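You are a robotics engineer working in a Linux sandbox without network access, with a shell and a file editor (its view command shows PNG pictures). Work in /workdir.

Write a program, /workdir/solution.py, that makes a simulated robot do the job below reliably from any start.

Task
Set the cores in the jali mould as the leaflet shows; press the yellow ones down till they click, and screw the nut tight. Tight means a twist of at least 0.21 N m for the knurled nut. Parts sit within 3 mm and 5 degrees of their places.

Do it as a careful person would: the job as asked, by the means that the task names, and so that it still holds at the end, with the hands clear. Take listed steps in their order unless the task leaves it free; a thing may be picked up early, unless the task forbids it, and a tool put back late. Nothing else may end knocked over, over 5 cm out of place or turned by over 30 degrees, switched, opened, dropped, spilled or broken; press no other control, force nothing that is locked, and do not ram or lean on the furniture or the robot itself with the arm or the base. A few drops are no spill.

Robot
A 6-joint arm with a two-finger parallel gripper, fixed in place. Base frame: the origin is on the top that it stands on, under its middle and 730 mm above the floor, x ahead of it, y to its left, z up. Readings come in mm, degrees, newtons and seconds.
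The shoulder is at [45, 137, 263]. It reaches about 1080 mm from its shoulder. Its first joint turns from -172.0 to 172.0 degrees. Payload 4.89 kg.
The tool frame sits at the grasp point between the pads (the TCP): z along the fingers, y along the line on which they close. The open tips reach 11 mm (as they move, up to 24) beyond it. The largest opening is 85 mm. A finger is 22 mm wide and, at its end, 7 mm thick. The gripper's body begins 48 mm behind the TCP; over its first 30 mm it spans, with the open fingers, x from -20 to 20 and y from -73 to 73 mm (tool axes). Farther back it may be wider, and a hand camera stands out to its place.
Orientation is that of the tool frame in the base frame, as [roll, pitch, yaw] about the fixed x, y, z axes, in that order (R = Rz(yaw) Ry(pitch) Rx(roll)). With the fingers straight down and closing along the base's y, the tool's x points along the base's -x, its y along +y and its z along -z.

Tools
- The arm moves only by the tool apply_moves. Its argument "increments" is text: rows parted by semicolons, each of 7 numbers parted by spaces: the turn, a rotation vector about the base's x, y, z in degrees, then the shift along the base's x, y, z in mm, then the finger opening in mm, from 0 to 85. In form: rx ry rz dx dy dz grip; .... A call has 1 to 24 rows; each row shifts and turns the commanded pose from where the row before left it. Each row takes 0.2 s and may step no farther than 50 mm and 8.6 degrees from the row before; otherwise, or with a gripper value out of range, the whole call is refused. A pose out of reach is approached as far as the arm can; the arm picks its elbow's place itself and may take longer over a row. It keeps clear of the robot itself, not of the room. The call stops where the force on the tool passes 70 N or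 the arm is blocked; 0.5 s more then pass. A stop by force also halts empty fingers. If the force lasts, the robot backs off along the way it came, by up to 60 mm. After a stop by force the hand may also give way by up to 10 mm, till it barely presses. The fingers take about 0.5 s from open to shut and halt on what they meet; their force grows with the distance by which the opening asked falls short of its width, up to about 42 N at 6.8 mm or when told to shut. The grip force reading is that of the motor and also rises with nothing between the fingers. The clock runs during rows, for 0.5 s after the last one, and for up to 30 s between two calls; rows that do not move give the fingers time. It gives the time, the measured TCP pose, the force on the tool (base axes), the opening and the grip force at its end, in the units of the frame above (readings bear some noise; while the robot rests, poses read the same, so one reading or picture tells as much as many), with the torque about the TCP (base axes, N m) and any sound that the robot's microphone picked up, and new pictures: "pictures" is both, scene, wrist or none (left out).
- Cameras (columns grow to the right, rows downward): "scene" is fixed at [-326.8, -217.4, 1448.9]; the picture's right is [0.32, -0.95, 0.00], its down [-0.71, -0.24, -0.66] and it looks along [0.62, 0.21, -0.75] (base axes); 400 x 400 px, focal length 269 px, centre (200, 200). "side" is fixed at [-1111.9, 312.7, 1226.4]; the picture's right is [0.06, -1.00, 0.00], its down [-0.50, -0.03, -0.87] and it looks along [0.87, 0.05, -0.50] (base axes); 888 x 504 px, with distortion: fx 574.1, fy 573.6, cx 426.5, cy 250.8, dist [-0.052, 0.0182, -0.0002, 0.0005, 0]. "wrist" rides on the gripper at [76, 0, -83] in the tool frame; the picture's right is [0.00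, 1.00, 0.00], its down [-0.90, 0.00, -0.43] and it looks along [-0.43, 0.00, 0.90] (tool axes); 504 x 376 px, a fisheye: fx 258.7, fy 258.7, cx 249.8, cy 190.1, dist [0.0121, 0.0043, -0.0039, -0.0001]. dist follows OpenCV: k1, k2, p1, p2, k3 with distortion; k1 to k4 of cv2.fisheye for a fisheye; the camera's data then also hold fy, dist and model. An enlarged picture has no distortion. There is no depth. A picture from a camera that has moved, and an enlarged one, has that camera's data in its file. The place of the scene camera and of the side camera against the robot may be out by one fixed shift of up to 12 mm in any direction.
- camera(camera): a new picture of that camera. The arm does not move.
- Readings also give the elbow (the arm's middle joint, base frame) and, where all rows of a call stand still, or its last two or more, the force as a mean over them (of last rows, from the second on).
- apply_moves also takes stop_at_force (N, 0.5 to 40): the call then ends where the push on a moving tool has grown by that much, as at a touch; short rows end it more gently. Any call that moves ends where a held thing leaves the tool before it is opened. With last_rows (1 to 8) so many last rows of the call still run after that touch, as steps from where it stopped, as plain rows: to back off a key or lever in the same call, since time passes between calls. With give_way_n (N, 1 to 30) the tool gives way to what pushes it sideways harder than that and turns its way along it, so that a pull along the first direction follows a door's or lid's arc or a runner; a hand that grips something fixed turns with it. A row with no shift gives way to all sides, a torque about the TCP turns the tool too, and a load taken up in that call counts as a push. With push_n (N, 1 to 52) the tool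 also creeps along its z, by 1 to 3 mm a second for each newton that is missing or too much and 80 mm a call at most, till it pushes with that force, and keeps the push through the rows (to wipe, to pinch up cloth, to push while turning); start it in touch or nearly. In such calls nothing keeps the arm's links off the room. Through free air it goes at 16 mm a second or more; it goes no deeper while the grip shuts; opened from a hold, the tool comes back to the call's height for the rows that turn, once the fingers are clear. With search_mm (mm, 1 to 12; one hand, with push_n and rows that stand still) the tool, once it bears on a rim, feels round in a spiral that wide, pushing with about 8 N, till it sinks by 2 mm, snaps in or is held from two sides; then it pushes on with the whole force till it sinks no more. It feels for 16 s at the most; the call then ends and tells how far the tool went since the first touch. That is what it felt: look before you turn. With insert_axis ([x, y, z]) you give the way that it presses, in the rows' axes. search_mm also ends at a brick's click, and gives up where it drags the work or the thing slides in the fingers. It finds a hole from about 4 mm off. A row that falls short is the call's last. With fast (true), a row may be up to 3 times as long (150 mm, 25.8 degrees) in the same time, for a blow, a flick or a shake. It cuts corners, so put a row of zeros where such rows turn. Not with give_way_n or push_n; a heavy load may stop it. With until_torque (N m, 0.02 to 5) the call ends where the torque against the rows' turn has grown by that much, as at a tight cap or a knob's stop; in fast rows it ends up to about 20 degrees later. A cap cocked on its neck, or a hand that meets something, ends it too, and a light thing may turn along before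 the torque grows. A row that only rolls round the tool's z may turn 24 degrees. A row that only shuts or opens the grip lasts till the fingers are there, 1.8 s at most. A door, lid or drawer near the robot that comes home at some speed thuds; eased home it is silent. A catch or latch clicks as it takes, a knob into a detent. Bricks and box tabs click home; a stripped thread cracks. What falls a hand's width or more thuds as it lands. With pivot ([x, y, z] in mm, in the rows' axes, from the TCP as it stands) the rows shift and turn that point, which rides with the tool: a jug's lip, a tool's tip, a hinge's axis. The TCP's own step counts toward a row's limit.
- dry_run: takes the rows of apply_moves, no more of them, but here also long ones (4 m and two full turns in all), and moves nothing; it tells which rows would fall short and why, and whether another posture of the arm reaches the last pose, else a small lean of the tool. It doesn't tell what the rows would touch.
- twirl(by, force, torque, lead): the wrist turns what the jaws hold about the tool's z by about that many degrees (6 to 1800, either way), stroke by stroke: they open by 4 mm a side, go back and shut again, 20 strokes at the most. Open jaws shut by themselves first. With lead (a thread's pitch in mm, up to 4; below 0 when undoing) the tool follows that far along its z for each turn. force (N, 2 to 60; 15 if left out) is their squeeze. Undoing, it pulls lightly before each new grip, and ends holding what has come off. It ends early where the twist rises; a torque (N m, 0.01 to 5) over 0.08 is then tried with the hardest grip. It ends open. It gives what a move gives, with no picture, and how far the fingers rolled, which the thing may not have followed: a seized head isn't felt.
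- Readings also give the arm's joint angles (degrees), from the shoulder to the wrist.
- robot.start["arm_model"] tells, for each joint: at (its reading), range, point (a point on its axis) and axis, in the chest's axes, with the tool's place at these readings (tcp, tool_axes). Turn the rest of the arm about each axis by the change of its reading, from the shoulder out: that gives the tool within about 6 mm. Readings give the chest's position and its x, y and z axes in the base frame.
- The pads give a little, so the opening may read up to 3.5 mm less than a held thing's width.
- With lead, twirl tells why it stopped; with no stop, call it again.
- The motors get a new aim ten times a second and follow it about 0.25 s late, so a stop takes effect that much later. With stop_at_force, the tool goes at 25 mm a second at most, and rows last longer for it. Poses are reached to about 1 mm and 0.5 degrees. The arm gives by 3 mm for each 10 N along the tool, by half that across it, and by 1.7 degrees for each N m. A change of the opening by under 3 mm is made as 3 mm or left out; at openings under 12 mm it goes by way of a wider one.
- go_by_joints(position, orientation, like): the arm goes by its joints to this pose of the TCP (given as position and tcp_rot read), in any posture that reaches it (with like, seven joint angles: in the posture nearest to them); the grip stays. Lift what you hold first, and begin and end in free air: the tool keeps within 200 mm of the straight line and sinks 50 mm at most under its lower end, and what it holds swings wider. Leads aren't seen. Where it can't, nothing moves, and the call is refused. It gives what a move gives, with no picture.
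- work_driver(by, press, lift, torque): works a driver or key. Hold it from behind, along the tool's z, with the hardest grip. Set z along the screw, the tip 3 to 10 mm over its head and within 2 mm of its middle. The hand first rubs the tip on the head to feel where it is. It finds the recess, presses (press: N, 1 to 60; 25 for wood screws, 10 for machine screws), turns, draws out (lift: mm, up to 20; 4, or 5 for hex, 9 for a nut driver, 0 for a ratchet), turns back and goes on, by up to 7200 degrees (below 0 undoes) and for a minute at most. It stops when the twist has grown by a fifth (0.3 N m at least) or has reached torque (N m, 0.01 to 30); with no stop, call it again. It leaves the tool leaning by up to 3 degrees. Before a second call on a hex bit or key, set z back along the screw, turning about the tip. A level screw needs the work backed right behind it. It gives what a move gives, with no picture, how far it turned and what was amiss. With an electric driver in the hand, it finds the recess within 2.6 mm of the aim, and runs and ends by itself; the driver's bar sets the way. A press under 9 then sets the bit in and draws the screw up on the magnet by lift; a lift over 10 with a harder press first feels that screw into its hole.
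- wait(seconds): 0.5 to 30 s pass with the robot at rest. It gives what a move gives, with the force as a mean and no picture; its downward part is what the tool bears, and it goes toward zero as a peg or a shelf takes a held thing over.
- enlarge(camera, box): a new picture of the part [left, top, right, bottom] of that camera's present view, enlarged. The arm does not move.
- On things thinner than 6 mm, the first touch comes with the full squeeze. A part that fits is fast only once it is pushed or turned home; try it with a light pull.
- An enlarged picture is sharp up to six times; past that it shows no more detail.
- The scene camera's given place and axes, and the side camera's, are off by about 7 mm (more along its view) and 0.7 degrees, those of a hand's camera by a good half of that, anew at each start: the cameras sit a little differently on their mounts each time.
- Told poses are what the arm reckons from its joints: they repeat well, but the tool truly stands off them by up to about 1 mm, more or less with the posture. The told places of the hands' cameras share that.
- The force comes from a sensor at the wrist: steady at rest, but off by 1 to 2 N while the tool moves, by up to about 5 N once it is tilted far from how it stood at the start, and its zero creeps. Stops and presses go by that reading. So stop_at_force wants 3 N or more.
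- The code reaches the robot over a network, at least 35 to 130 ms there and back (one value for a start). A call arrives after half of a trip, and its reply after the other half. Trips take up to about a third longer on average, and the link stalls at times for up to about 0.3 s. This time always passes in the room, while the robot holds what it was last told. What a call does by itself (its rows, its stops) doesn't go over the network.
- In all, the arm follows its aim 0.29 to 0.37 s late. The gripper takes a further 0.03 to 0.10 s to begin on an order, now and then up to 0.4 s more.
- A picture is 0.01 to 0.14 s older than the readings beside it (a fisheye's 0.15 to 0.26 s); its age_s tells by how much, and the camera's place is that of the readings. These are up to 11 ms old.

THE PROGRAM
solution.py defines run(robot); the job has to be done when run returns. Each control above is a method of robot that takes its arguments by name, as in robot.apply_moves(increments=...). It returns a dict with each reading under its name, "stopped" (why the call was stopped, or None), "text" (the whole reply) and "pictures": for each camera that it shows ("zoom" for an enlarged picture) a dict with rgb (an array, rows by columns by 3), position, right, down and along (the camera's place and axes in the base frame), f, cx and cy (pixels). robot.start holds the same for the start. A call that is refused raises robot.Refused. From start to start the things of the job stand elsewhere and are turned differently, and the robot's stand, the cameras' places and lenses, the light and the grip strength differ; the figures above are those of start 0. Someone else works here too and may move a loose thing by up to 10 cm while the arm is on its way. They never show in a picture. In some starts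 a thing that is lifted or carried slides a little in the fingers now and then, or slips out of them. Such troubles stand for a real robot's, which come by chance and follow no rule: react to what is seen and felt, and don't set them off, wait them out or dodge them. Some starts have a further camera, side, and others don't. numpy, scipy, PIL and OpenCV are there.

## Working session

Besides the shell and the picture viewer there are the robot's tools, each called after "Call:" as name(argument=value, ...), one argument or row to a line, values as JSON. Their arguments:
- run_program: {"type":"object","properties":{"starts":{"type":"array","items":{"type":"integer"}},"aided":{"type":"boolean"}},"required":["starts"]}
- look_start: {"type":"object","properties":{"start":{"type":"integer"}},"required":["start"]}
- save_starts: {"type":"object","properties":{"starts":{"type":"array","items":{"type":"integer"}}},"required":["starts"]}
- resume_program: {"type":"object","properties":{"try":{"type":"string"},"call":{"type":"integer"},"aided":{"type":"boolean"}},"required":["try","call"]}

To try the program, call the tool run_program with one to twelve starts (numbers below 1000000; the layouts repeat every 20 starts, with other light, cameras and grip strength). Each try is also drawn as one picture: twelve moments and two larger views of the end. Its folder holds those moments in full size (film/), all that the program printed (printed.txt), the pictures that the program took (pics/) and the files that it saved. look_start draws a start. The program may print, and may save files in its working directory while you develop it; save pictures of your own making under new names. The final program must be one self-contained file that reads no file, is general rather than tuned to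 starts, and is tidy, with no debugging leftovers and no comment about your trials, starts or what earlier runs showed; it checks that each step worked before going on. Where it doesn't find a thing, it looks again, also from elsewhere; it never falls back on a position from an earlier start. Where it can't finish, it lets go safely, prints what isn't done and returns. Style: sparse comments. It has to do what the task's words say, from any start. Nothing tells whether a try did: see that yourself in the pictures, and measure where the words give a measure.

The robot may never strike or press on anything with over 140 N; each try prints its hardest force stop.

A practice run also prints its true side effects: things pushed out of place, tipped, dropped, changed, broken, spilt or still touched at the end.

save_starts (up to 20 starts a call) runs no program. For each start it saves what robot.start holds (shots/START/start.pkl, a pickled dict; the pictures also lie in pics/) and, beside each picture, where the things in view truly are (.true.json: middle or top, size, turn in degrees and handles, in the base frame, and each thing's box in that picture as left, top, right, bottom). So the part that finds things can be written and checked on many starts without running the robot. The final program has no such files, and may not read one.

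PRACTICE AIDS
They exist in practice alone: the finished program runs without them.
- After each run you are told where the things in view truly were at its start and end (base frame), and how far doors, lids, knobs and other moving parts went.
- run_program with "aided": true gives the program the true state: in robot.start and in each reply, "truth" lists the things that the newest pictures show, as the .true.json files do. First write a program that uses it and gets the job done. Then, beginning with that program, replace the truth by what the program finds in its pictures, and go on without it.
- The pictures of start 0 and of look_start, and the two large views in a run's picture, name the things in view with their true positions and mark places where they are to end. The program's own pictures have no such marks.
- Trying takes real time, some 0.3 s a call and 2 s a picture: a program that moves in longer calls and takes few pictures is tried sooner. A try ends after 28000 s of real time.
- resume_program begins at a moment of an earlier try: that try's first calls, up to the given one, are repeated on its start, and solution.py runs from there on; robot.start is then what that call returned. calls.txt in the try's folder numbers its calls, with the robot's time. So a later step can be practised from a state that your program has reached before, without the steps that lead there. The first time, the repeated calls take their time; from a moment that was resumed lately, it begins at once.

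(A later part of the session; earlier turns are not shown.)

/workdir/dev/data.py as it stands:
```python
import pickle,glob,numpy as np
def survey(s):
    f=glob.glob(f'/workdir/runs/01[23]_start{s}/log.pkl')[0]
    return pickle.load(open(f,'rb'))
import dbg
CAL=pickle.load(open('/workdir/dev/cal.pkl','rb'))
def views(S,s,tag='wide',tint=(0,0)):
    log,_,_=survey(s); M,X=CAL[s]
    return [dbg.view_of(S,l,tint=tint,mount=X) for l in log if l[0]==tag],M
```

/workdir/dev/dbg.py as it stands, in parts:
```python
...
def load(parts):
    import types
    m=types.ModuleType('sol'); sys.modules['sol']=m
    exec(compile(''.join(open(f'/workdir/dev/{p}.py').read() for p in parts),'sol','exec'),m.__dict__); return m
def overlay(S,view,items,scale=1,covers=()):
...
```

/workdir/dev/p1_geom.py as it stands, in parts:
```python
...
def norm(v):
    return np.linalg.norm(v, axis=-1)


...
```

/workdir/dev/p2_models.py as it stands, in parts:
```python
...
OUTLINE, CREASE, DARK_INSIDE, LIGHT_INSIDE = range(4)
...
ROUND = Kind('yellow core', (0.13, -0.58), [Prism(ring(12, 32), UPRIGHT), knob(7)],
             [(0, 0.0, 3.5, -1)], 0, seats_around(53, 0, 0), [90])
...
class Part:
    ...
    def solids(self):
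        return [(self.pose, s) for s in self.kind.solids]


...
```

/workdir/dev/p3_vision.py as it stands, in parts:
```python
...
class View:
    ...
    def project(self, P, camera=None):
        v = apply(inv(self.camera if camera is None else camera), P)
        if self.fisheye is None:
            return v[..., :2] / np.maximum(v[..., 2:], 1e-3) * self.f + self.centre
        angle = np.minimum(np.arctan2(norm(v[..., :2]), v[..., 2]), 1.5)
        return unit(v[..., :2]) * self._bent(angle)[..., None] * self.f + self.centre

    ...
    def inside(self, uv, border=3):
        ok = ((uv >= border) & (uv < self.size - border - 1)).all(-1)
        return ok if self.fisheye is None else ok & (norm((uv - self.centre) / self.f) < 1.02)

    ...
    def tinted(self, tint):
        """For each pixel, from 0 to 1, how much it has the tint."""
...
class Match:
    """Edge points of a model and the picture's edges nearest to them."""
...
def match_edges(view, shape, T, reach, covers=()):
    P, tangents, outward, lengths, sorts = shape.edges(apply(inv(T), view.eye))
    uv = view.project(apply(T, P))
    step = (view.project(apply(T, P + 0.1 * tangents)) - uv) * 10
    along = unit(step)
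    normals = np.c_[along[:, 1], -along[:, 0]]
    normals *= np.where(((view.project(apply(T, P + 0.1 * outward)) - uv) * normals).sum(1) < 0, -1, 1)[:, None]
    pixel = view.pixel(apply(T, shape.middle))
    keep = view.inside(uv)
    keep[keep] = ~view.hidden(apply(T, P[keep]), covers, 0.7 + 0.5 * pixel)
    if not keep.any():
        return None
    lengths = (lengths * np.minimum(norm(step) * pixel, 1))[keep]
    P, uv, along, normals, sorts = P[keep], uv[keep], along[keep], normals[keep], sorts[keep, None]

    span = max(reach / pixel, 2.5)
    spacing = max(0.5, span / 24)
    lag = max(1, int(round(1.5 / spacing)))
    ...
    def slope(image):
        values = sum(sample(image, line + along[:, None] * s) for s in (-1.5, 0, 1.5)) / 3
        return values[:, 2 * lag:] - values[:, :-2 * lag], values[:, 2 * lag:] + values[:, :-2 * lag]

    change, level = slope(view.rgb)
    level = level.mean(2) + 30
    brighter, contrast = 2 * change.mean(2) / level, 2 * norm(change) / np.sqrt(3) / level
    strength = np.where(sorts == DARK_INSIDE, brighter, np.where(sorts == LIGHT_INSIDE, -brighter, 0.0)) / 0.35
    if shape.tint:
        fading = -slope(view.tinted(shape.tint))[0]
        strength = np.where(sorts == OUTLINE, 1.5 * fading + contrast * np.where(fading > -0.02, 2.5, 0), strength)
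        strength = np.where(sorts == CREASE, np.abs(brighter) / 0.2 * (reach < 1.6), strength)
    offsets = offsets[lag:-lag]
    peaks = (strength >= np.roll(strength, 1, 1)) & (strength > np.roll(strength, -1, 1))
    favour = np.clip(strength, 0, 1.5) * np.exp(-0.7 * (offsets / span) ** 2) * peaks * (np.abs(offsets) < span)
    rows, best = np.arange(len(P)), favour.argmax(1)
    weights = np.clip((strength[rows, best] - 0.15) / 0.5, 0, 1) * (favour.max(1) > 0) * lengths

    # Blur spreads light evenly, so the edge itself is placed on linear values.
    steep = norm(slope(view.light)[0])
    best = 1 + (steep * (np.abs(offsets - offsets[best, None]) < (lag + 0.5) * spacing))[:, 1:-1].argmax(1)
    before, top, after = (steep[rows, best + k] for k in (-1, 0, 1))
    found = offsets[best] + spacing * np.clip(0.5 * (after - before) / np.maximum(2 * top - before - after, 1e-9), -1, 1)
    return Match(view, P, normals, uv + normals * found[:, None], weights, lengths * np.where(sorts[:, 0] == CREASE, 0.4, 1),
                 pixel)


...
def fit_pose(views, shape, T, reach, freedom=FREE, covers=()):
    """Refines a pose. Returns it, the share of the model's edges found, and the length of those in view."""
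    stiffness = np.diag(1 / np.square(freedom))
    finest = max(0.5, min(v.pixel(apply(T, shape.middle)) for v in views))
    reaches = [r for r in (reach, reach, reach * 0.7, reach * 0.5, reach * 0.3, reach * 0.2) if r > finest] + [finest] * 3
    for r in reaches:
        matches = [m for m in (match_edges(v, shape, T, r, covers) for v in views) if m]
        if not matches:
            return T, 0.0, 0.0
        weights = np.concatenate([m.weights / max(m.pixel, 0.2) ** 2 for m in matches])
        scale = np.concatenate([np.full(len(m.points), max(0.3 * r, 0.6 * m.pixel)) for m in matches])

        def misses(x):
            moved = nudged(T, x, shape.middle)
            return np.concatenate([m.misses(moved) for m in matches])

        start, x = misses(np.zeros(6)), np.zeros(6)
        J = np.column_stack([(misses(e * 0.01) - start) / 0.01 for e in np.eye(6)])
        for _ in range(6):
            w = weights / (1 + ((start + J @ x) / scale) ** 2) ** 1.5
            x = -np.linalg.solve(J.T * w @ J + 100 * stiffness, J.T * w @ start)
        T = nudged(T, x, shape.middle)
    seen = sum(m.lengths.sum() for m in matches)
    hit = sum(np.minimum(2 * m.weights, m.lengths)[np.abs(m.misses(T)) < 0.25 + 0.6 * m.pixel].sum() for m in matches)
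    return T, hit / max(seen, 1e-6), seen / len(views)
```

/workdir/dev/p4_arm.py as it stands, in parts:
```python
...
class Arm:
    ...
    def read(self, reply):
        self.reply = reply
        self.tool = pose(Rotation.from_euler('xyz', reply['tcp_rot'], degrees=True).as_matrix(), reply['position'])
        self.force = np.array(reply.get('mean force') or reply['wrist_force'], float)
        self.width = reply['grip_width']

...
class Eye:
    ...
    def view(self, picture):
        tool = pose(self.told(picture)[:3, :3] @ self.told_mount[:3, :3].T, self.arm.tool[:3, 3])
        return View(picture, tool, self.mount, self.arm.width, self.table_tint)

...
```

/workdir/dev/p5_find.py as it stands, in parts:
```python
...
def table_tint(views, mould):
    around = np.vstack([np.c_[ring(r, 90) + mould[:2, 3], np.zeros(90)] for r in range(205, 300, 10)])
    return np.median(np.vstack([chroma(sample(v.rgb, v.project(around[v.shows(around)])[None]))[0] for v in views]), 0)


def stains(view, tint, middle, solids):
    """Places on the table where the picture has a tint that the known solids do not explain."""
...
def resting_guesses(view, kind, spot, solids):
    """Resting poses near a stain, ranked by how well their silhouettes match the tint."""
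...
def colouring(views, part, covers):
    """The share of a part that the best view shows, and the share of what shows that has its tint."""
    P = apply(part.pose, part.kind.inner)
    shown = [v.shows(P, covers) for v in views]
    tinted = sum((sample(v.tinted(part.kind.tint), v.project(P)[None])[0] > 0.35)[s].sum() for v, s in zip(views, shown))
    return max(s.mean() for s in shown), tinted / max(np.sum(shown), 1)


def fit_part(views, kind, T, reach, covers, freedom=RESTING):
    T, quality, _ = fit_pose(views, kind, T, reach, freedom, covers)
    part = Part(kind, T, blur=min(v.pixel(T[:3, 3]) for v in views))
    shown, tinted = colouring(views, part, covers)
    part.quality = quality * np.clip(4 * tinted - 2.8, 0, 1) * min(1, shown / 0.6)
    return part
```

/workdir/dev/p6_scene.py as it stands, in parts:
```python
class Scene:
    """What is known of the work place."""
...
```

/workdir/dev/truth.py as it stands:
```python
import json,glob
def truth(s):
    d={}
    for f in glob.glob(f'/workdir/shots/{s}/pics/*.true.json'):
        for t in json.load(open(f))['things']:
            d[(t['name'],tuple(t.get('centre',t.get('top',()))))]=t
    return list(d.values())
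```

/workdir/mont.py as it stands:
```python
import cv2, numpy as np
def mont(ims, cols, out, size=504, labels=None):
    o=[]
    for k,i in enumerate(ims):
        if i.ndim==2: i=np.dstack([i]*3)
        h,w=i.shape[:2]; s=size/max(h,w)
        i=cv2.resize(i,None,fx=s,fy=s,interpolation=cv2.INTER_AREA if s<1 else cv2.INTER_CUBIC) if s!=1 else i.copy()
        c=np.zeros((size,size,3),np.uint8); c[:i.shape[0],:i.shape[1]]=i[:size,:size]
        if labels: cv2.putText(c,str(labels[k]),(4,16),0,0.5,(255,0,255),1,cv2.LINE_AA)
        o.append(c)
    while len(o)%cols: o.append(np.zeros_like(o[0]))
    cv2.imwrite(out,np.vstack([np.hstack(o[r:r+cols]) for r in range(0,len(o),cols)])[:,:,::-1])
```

View /tmp/o17.png

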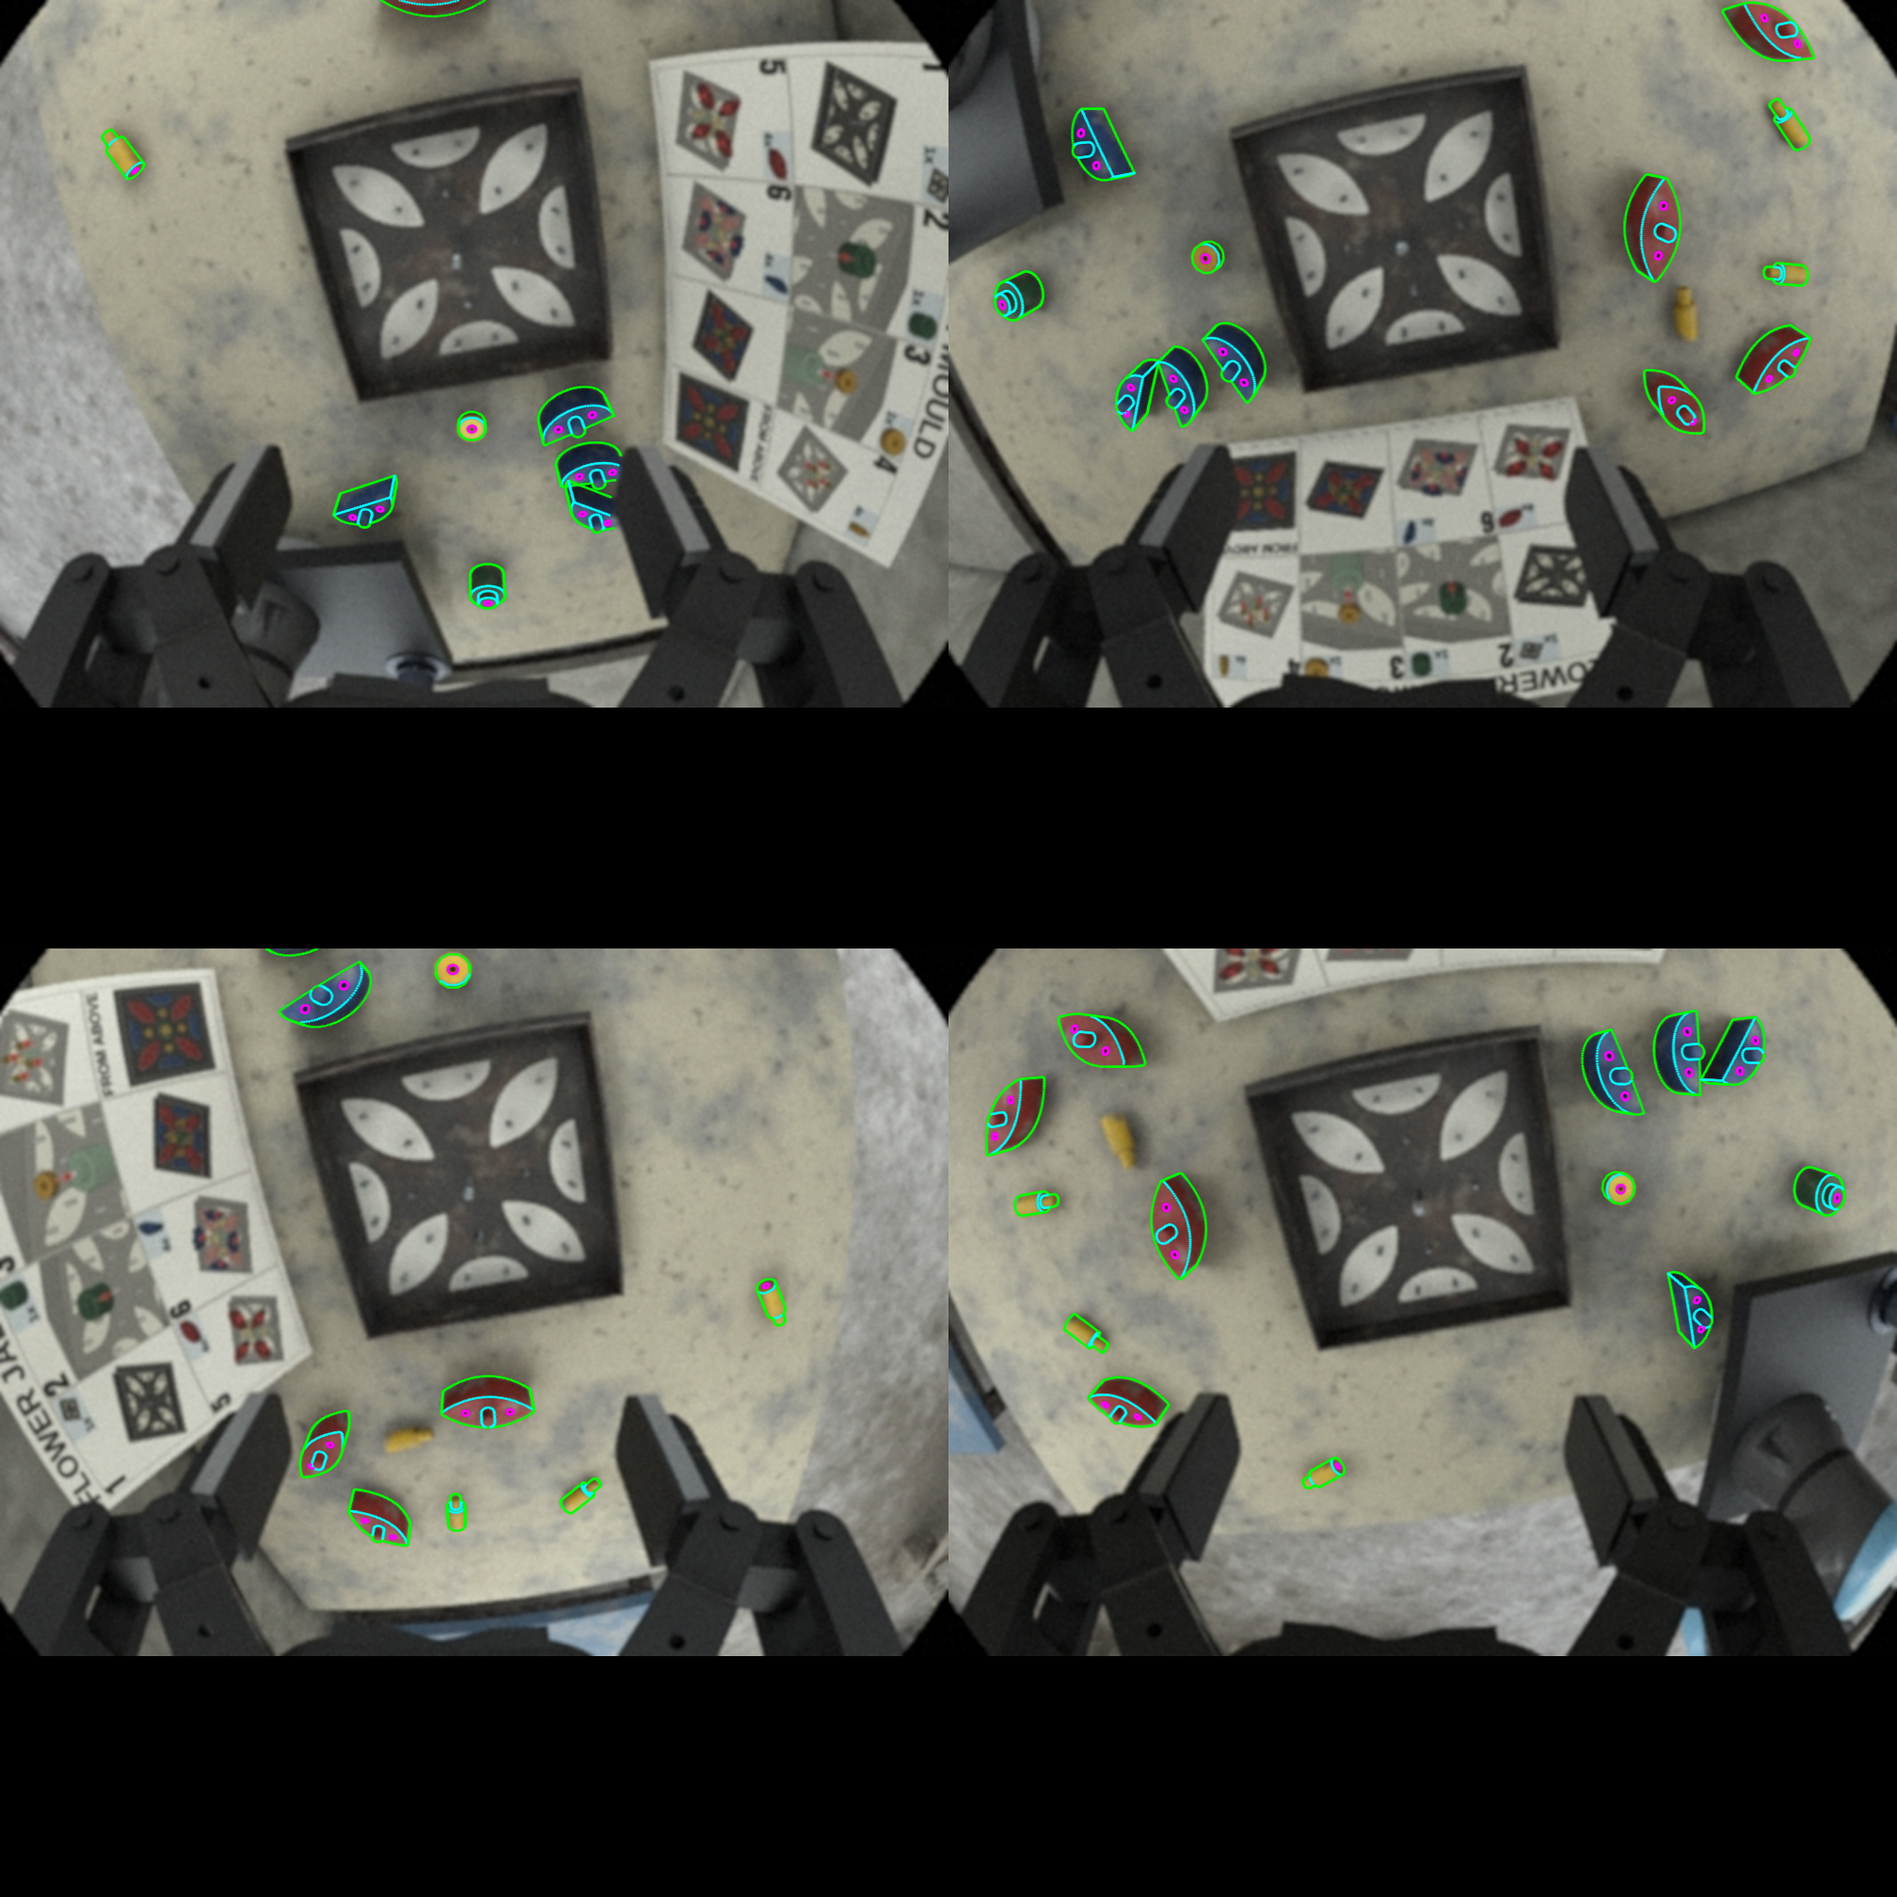

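```bash
cd /workdir/dev && python - <<'E'
s=open('p3_vision.py').read()
s=s.replace("    keep = view.inside(uv)\n","    keep = view.inside(uv) & ((sorts != CREASE) | (reach < 1.2))\n")
s=s.replace("np.abs(brighter) / 0.2 * (reach < 1.6), strength)","np.abs(brighter) / 0.2, strength)")
open('p3_vision.py','w').write(s)
E
export OMP_NUM_THREADS=1 OPENBLAS_NUM_THREADS=1; (python t15.py 0 1 2 3 4 5 6 7 8 9 > /tmp/a.txt &  python t15.py 10 11 12 13 14 15 16 17 18 19 > /tmp/b.txt; wait); cat /tmp/a.txt /tmp/b.txt
```

```text
0 14.2 [1, 1, 3, 4, 4] [0.58 0.64 0.67 0.7  0.88 0.89 0.91 0.91 0.91 0.93 0.96 0.97 0.98]
   off yellow core [760.0, -525.0, 12.0] 203.2
1 18.5 [1, 1, 3, 4, 4] [0.57 0.59 0.63 0.74 0.82 0.9  0.91 0.92 0.93 0.94 0.94 0.96 0.98]
   off yellow core [774.0, -503.0, 12.0] 195.9
2 20.9 [1, 1, 2, 4, 4] [0.52 0.53 0.6  0.77 0.81 0.88 0.91 0.91 0.93 0.94 0.94 0.98]
   off yellow core [872.0, -429.0, 12.0] 125.6
   off yellow core [752.0, -491.0, 12.0] 260.5
3 18.1 [1, 1, 3, 4, 4] [0.51 0.52 0.69 0.75 0.82 0.83 0.84 0.85 0.87 0.89 0.89 0.92 0.92]
   off petal core [941.0, -330.0, 29.0] 3.3
   off yellow core [847.0, -130.0, 12.0] 4.8
   off yellow core [715.0, -330.0, 12.0] 86.6
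   off yellow core [768.0, -153.0, 12.0] 3.0
4 16.3 [1, 1, 2, 4, 4] [0.6  0.72 0.75 0.81 0.83 0.88 0.9  0.92 0.93 0.93 0.95 0.98]
   off yellow core [945.0, -262.0, 12.0] 98.2
   off yellow core [953.0, -319.0, 12.0] 148.4
5 14.3 [1, 1, 4, 4, 4] [0.51 0.51 0.56 0.6  0.72 0.82 0.84 0.87 0.88 0.92 0.92 0.93 0.94 0.98]
6 21.1 [1, 1, 2, 4, 4] [0.56 0.6  0.75 0.85 0.86 0.87 0.9  0.91 0.93 0.93 0.94 0.95]
   off petal core [587.0, -111.0, 29.0] 3.0
   off petal core [839.0, -262.0, 29.0] 3.4
   off petal core [919.0, -435.0, 29.0] 4.0
   off yellow core [705.0, -298.0, 12.0] 3.3
   off yellow core [819.0, -119.0, 12.0] 149.7
   off knurled nut [298.0, -110.0, 8.0] 3.8
7 18.3 [1, 1, 3, 4, 4] [0.5  0.51 0.52 0.83 0.84 0.85 0.86 0.89 0.9  0.93 0.95 0.96 0.96]
   off yellow core [864.0, -330.0, 12.0] 98.9
8 18.8 [1, 1, 3, 4, 4] [0.59 0.63 0.72 0.78 0.82 0.85 0.86 0.88 0.9  0.9  0.92 0.94 0.96]
   off yellow core [856.0, -198.0, 12.0] 124.0
9 21.0 [1, 0, 2, 4, 4] [0.51 0.55 0.63 0.83 0.84 0.9  0.92 0.95 0.95 0.97 0.98]
   off yellow core [666.0, -666.0, 12.0] 308.2
   off yellow core [716.0, -562.0, 12.0] 192.8
   off knurled nut [451.0, 135.0, 8.0] 999
10 19.0 [1, 2, 2, 4, 4] [0.52 0.55 0.63 0.64 0.75 0.8  0.89 0.91 0.91 0.93 0.94 0.94 0.98]
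   odd knurled nut [ 803.56 -187.53   15.  ] 0.5186025900115492
   off yellow core [789.0, -193.0, 12.0] 168.7
   off yellow core [894.0, -589.0, 12.0] 333.9
11 12.0 [1, 1, 2, 4, 4] [0.51 0.65 0.73 0.85 0.88 0.9  0.91 0.91 0.91 0.92 0.93 0.97]
   off yellow core [344.0, -782.0, 12.0] 94.5
   off yellow core [300.0, -920.0, 12.0] 175.6
12 15.0 [1, 1, 3, 4, 4] [0.53 0.58 0.66 0.7  0.81 0.86 0.9  0.9  0.91 0.92 0.92 0.93 0.94]
   off yellow core [523.0, 467.0, 12.0] 321.8
13 14.0 [1, 1, 4, 4, 4] [0.51 0.55 0.58 0.6  0.78 0.85 0.9  0.9  0.92 0.93 0.94 0.94 0.96 0.96]
14 19.0 [1, 2, 2, 4, 4] [0.6  0.63 0.64 0.66 0.84 0.85 0.87 0.89 0.9  0.92 0.92 0.95 0.95]
   odd knurled nut [ 905.65 -243.17   15.  ] 0.6048261450980431
   off yellow core [890.0, -240.0, 12.0] 83.3
   off yellow core [959.0, -250.0, 12.0] 107.4
15 17.2 [1, 2, 2, 4, 4] [0.52 0.52 0.56 0.77 0.84 0.89 0.89 0.89 0.94 0.94 0.94 0.94 0.95]
   odd knurled nut [ 767.25 -400.71   15.  ] 0.5571120030749688
   off yellow core [772.0, -403.0, 12.0] 142.6
   off yellow core [789.0, -560.0, 12.0] 291.5
16 24.1 [1, 1, 1, 4, 4] [0.56 0.85 0.85 0.89 0.89 0.91 0.92 0.93 0.94 0.95 0.95]
   off yellow core [1002.0, -247.0, 12.0] 184.4
   off yellow core [770.0, -72.0, 12.0] 229.8
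   off yellow core [928.0, -126.0, 12.0] 95.7
   off yellow core [1000.0, -59.0, 12.0] 3.6
17 17.9 [1, 1, 3, 4, 4] [0.56 0.57 0.65 0.7  0.76 0.78 0.81 0.82 0.86 0.88 0.9  0.93 0.93]
   off yellow core [732.0, -468.0, 12.0] 144.5
18 17.4 [1, 1, 2, 4, 4] [0.56 0.6  0.73 0.79 0.84 0.88 0.88 0.89 0.91 0.92 0.94 0.94]
   off petal core [862.0, -464.0, 29.0] 3.0
   off yellow core [961.0, -256.0, 12.0] 4.3
   off yellow core [512.0, -13.0, 12.0] 3.3
   off yellow core [815.0, -201.0, 12.0] 155.7
19 20.6 [1, 2, 2, 4, 4] [0.55 0.57 0.62 0.63 0.72 0.83 0.86 0.9  0.91 0.92 0.93 0.94 0.95]
   odd knurled nut [ 841.38 -219.77   15.  ] 0.6188479672848353
   off petal core [725.0, -254.0, 29.0] 3.2
   off petal core [554.0, -27.0, 29.0] 3.2
   off petal core [966.0, -138.0, 29.0] 5.4
   off petal core [770.0, -467.0, 29.0] 3.0
   off fan core [418.0, -7.0, 29.0] 3.2
   off yellow core [848.0, -224.0, 12.0] 161.2
   off yellow core [567.0, -468.0, 12.0] 218.0
   off yellow core [654.0, 0.0, 12.0] 4.5
   off knurled nut [103.0, -296.0, 8.0] 3.2
```

```bash
cd /workdir/dev && cat > t16.py <<'E'
from dbg import *
from data import *
from truth import truth
S=load(['p1_geom','p2_models','p3_vision','p4_arm','p5_find','p6_scene'])
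LEAF=pickle.load(open('leaf.pkl','rb')); ims=[]
for s,p in ((0,(760,-525)),(17,(732,-468)),(19,(848,-224)),(16,(770,-72))):
    V,M=views(S,s); tt=S.table_tint(V,M); V,M=views(S,s,tint=tt)
    sc=S.Scene(); sc.mould=M; sc.leaflet=LEAF[s]
    v=V[3]; sp=min(S.stains(v,S.ROUND.tint,M[:3,3],sc.solids()),key=lambda q:S.norm(q[:2]-p))
    F=[S.fit_part(V,S.ROUND,T,6,sc.solids()) for T in S.resting_guesses(v,S.ROUND,sp,sc.solids())]
    b=max(F,key=lambda f:f.quality); print(s,[round(f.quality,2) for f in F],S.colouring(V,b,sc.solids()),S.fit_pose(V,S.ROUND,b.pose,2,S.RESTING)[1:],[round(S.fit_pose([v],S.ROUND,b.pose,2,S.RESTING)[1],2) for v in V])
    for v in (V[1],V[3]):
        u=v.project(b.middle).astype(int); 
        im=overlay(S,v,[(S.ROUND,b.pose)],8)
        m=S.match_edges(v,S.ROUND,b.pose,1.8)
        for t,w,l in zip(m.targets,m.weights,m.lengths):
            cv2.circle(im,tuple(int(x) for x in ((t+.5)*8-.5)),2,(255,0,0) if w>l/2 else (0,0,255),-1)
        ims.append(im[max(0,(u[1]-25)*8):(u[1]+25)*8,max(0,(u[0]-25)*8):(u[0]+25)*8])
        ims.append((v.tinted(S.ROUND.tint)[max(0,u[1]-25):u[1]+25,max(0,u[0]-25):u[0]+25]*255).astype(np.uint8))
mont(ims,4,'../m.png',330)
E
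python t16.py
```

```text
0 [np.float64(0.47), np.float64(0.44), np.float64(0.16), np.float64(0.32), np.float64(0.24)] (np.float64(1.0), np.float64(0.9444444444444444)) (np.float64(0.49340894128610924), np.float64(109.09406530635994)) [0.0, np.float64(0.45), np.float64(0.45), np.float64(0.56)]
17 [np.float64(0.47), np.float64(0.42), np.float64(0.04), np.float64(0.29), np.float64(0.28)] (np.float64(1.0), np.float64(0.9885057471264368)) (np.float64(0.4727119937273674), np.float64(121.671853495016)) [0.0, np.float64(0.5), np.float64(0.42), np.float64(0.53)]
19 [np.float64(0.41), np.float64(0.39), np.float64(0.38), np.float64(0.2), np.float64(0.0)] (np.float64(1.0), np.float64(1.0)) (np.float64(0.4108153603409329), np.float64(129.78020301046112)) [0.0, np.float64(0.43), np.float64(0.59), np.float64(0.45)]
16 [np.float64(0.48), np.float64(0.36), np.float64(0.21), np.float64(0.2), np.float64(0.33)] (np.float64(1.0), np.float64(0.9626436781609196)) (np.float64(0.4796007359759152), np.float64(169.87929865814695)) [np.float64(0.47), np.float64(0.55), np.float64(0.47), np.float64(0.54)]
```

View /workdir/m.png

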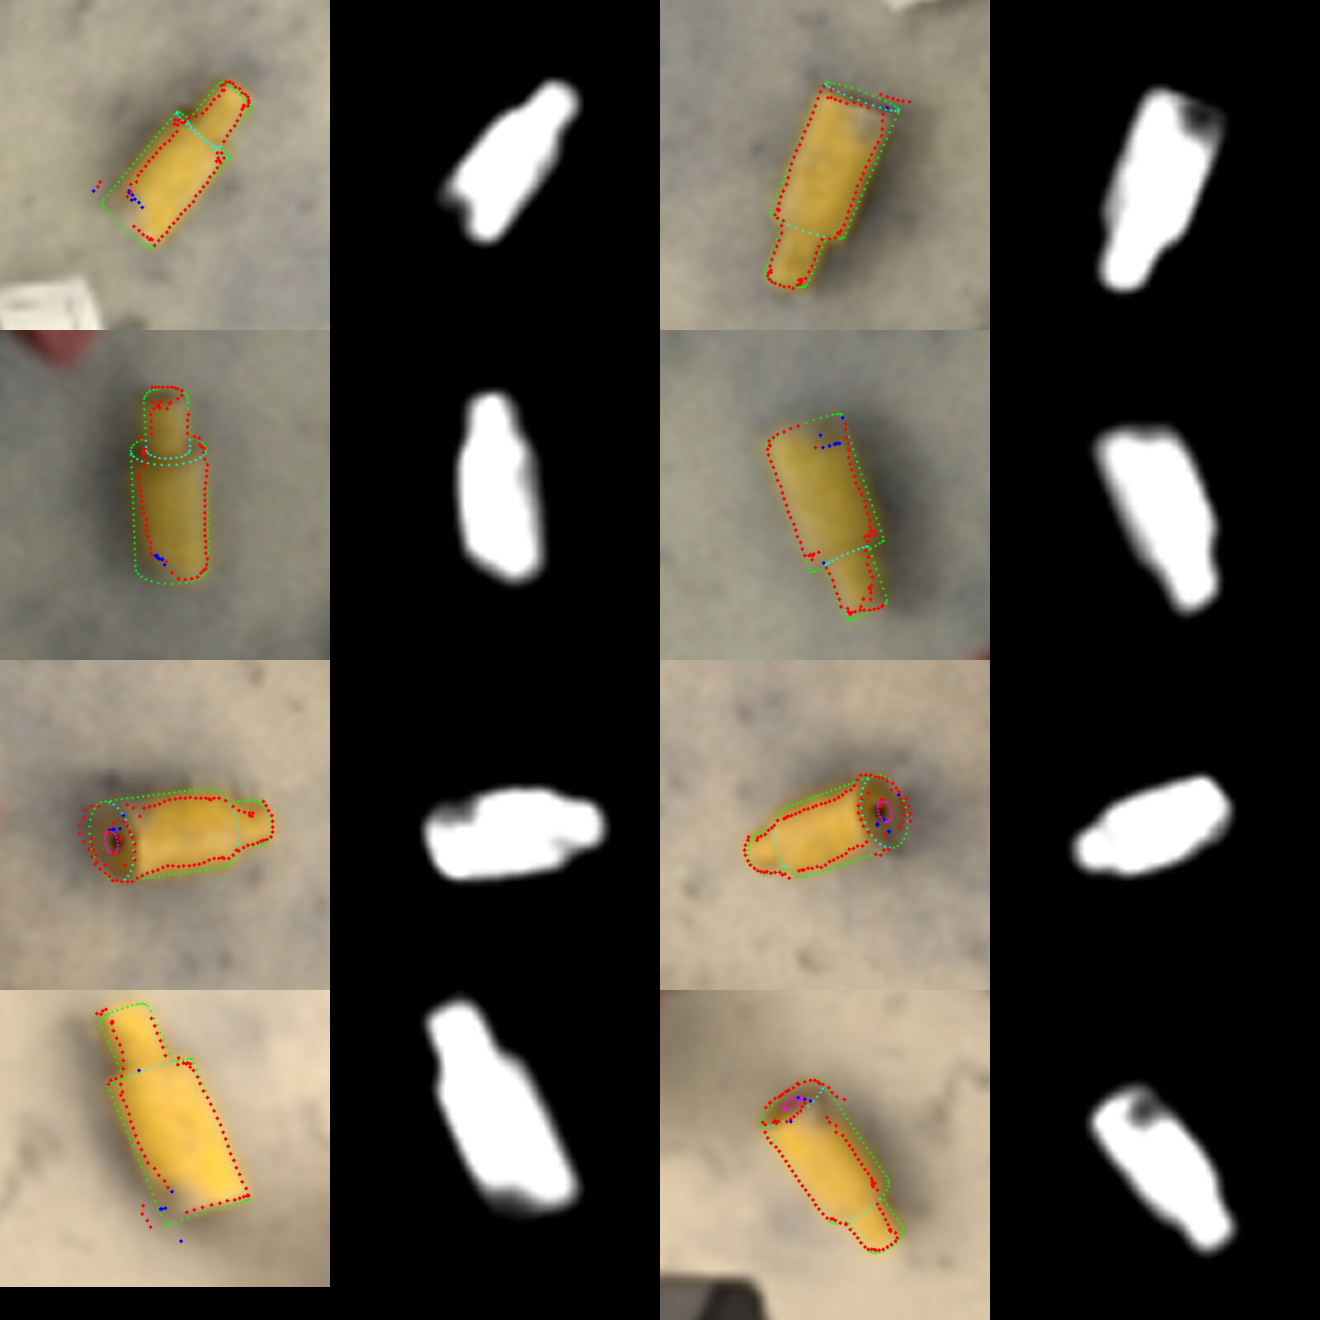

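```bash
cd /workdir/dev && python - <<'E'
s=open('p3_vision.py').read()
s=s.replace('''    # Blur spreads light evenly, so the edge itself is placed on linear values.
    steep = norm(slope(view.light)[0])
''','''    # Blur spreads light evenly, so an edge is placed on linear values, unless shading blurs into it.
    steep = strength if shape.tint and view.fisheye is not None else norm(slope(view.light)[0])
''')
s=s.replace("< 0.25 + 0.6 * m.pixel].sum()","< 0.25 + 0.75 * m.pixel].sum()")
open('p3_vision.py','w').write(s)
s=open('t15.py').read()
s=s.replace("if d>3:","if d>6:")
open('t15.py','w').write(s)
E
export OMP_NUM_THREADS=1 OPENBLAS_NUM_THREADS=1; (python t15.py 0 1 2 3 4 5 6 7 8 9 > /tmp/a.txt &  python t15.py 10 11 12 13 14 15 16 17 18 19 > /tmp/b.txt; wait); cat /tmp/a.txt /tmp/b.txt
```

```text
0 13.6 [1, 1, 4, 4, 4] [0.78 0.78 0.79 0.82 0.83 0.86 0.86 0.88 0.89 0.9  0.91 0.92 0.94 0.95]
1 16.7 [1, 1, 4, 4, 4] [0.76 0.79 0.83 0.83 0.84 0.84 0.86 0.86 0.88 0.88 0.89 0.91 0.93 0.95]
2 14.9 [1, 1, 4, 4, 4] [0.72 0.78 0.79 0.79 0.81 0.83 0.83 0.84 0.86 0.89 0.9  0.91 0.92 0.92]
3 16.7 [1, 1, 4, 4, 4] [0.54 0.61 0.65 0.67 0.68 0.68 0.77 0.78 0.79 0.83 0.84 0.86 0.86 0.9 ]
4 17.5 [1, 1, 4, 4, 4] [0.75 0.77 0.79 0.82 0.83 0.86 0.87 0.88 0.89 0.9  0.91 0.92 0.93 0.95]
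5 16.1 [1, 1, 4, 4, 4] [0.62 0.63 0.72 0.74 0.75 0.76 0.78 0.78 0.79 0.79 0.8  0.83 0.89 0.94]
6 16.3 [1, 1, 4, 4, 4] [0.72 0.77 0.81 0.82 0.85 0.86 0.87 0.89 0.9  0.9  0.91 0.91 0.93 0.94]
   off yellow core [819.0, -119.0, 12.0] 6.3
7 15.3 [1, 1, 4, 4, 4] [0.58 0.58 0.61 0.63 0.66 0.73 0.74 0.8  0.82 0.83 0.86 0.86 0.9  0.91]
8 15.3 [1, 1, 4, 4, 4] [0.76 0.77 0.78 0.79 0.8  0.81 0.82 0.85 0.85 0.86 0.87 0.88 0.91 0.92]
9 16.3 [1, 0, 4, 4, 4] [0.53 0.66 0.7  0.73 0.73 0.76 0.76 0.76 0.81 0.84 0.84 0.86 0.91]
   off knurled nut [451.0, 135.0, 8.0] 999
10 13.5 [1, 1, 4, 4, 4] [0.56 0.64 0.69 0.75 0.75 0.77 0.78 0.81 0.83 0.87 0.88 0.89 0.94 0.94]
11 14.1 [1, 1, 3, 4, 4] [0.72 0.72 0.77 0.81 0.83 0.84 0.86 0.87 0.87 0.88 0.89 0.9  0.9 ]
   off yellow core [300.0, -920.0, 12.0] 145.2
12 15.3 [1, 1, 4, 4, 4] [0.6  0.69 0.75 0.75 0.79 0.81 0.84 0.85 0.86 0.86 0.86 0.87 0.87 0.94]
13 15.1 [1, 1, 4, 4, 4] [0.76 0.77 0.82 0.82 0.82 0.83 0.84 0.86 0.87 0.88 0.88 0.91 0.92 0.94]
14 17.3 [1, 1, 4, 4, 4] [0.69 0.74 0.76 0.79 0.8  0.81 0.84 0.87 0.88 0.88 0.89 0.91 0.91 0.93]
15 16.5 [1, 1, 4, 4, 4] [0.72 0.76 0.77 0.78 0.79 0.8  0.83 0.85 0.88 0.88 0.9  0.91 0.92 0.94]
16 15.5 [1, 1, 4, 4, 4] [0.61 0.62 0.75 0.76 0.8  0.82 0.82 0.84 0.84 0.85 0.87 0.89 0.89 0.93]
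17 16.0 [0, 1, 4, 4, 4] [0.62 0.67 0.67 0.71 0.71 0.73 0.73 0.73 0.75 0.75 0.77 0.78 0.84]
   off centre core [-11.0, -287.0, 26.0] 999
18 14.3 [1, 1, 3, 4, 4] [0.55 0.68 0.69 0.75 0.75 0.75 0.77 0.78 0.78 0.78 0.79 0.83 0.86]
19 14.8 [1, 1, 4, 4, 4] [0.72 0.74 0.79 0.79 0.79 0.8  0.85 0.9  0.91 0.92 0.93 0.93 0.94 0.94]
```

```bash
cd /workdir/dev && python - <<'E'
s=open('p3_vision.py').read()
old=s[s.index("    # Blur spreads light evenly"):s.index("    return Match(view")]
new='''    # Blur spreads light evenly, so an edge is placed on linear values. In wide views shading blurs into it.
    steep = norm(slope(view.light)[0])
    steepest = 1 + (steep * (np.abs(offsets - offsets[best, None]) < (lag + 0.5) * spacing))[:, 1:-1].argmax(1)
    before, top, after = (steep[rows, steepest + k] for k in (-1, 0, 1))
    found = offsets[steepest] + spacing * np.clip((after - before) / np.maximum(4 * top - 2 * (before + after), 1e-9), -1, 1)
    if shape.tint and view.fisheye is not None:
        found = (found + offsets[best]) / 2
'''
s=s.replace(old,new).replace("0.25 + 0.75 * m.pixel","0.2 + 0.85 * m.pixel")
open('p3_vision.py','w').write(s)
E
export OMP_NUM_THREADS=1 OPENBLAS_NUM_THREADS=1; (python t15.py 0 1 2 3 4 5 6 7 8 9 > /tmp/a.txt &  python t15.py 10 11 12 13 14 15 16 17 18 19 > /tmp/b.txt; wait); cat /tmp/a.txt /tmp/b.txt
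```

```text
0 13.0 [1, 1, 4, 4, 4] [0.77 0.78 0.78 0.81 0.83 0.9  0.9  0.9  0.91 0.92 0.96 0.96 0.98 0.99]
1 15.3 [1, 1, 4, 4, 4] [0.61 0.67 0.69 0.81 0.85 0.86 0.9  0.92 0.92 0.94 0.95 0.96 0.96 0.97]
2 14.1 [1, 1, 4, 4, 4] [0.55 0.64 0.65 0.73 0.77 0.8  0.83 0.9  0.91 0.93 0.94 0.95 0.98 1.  ]
3 14.4 [1, 2, 3, 4, 4] [0.59 0.76 0.78 0.79 0.79 0.81 0.81 0.83 0.87 0.87 0.87 0.89 0.93 0.94]
   odd knurled nut [ 795.43 -330.26   15.  ] 0.5911608934100139
   off yellow core [802.0, -334.0, 12.0] 86.8
4 13.3 [1, 1, 4, 4, 4] [0.63 0.66 0.78 0.8  0.84 0.85 0.85 0.87 0.91 0.92 0.95 0.97 0.97 0.99]
5 14.5 [1, 1, 4, 4, 4] [0.58 0.74 0.77 0.79 0.81 0.81 0.86 0.92 0.92 0.92 0.92 0.94 0.95 0.98]
   odd knurled nut [ 214.34 -575.48    8.  ] 0.9205104935294296
6 15.8 [1, 1, 4, 4, 4] [0.72 0.77 0.78 0.81 0.83 0.86 0.88 0.9  0.9  0.91 0.94 0.97 0.98 0.99]
   off yellow core [819.0, -119.0, 12.0] 6.7
7 15.3 [1, 1, 4, 4, 4] [0.62 0.69 0.75 0.79 0.81 0.82 0.88 0.89 0.91 0.92 0.95 0.95 0.96 0.97]
8 15.6 [1, 1, 4, 4, 4] [0.73 0.74 0.81 0.81 0.82 0.86 0.86 0.86 0.9  0.92 0.94 0.94 0.94 0.98]
9 16.9 [1, 0, 4, 4, 4] [0.61 0.66 0.68 0.69 0.78 0.83 0.85 0.89 0.91 0.92 0.95 0.95 0.96]
   off knurled nut [451.0, 135.0, 8.0] 999
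10 12.9 [1, 1, 4, 4, 4] [0.6  0.66 0.68 0.74 0.81 0.82 0.87 0.9  0.9  0.92 0.94 0.95 0.96 0.97]
   odd knurled nut [ 413.54 -200.6     8.  ] 0.6799795404226204
11 13.1 [1, 2, 2, 4, 4] [0.62 0.76 0.8  0.86 0.89 0.9  0.91 0.93 0.93 0.93 0.94 0.95 0.99]
   odd knurled nut [ 345.52 -771.34   15.  ] 0.6186592983450709
   off yellow core [344.0, -782.0, 12.0] 93.6
   off yellow core [300.0, -920.0, 12.0] 175.7
12 14.6 [1, 1, 4, 4, 4] [0.62 0.66 0.78 0.81 0.84 0.85 0.88 0.9  0.9  0.9  0.93 0.94 0.94 0.95]
13 14.6 [1, 1, 4, 4, 4] [0.7  0.72 0.77 0.79 0.8  0.87 0.89 0.94 0.94 0.95 0.95 0.95 0.96 0.97]
14 15.6 [1, 1, 4, 4, 4] [0.51 0.68 0.7  0.74 0.77 0.88 0.88 0.9  0.91 0.92 0.92 0.94 0.95 0.97]
15 14.8 [1, 2, 3, 4, 4] [0.63 0.73 0.76 0.8  0.81 0.84 0.94 0.94 0.94 0.95 0.95 0.96 0.96 0.97]
   odd knurled nut [ 765.96 -399.15   15.  ] 0.6349099130117891
   off yellow core [772.0, -403.0, 12.0] 143.2
16 15.3 [1, 1, 4, 4, 4] [0.65 0.65 0.73 0.81 0.82 0.9  0.9  0.9  0.92 0.93 0.93 0.93 0.94 0.97]
17 14.9 [1, 1, 4, 4, 4] [0.63 0.69 0.71 0.72 0.74 0.79 0.8  0.84 0.84 0.85 0.85 0.88 0.95 0.95]
18 13.5 [1, 1, 3, 4, 4] [0.62 0.74 0.76 0.8  0.81 0.84 0.88 0.9  0.93 0.93 0.94 0.94 0.96]
   odd knurled nut [437.99 -96.35   8.  ] 0.7959155445851234
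19 15.5 [1, 1, 4, 4, 4] [0.67 0.67 0.72 0.8  0.81 0.83 0.84 0.88 0.91 0.94 0.96 0.96 0.97 0.97]
```

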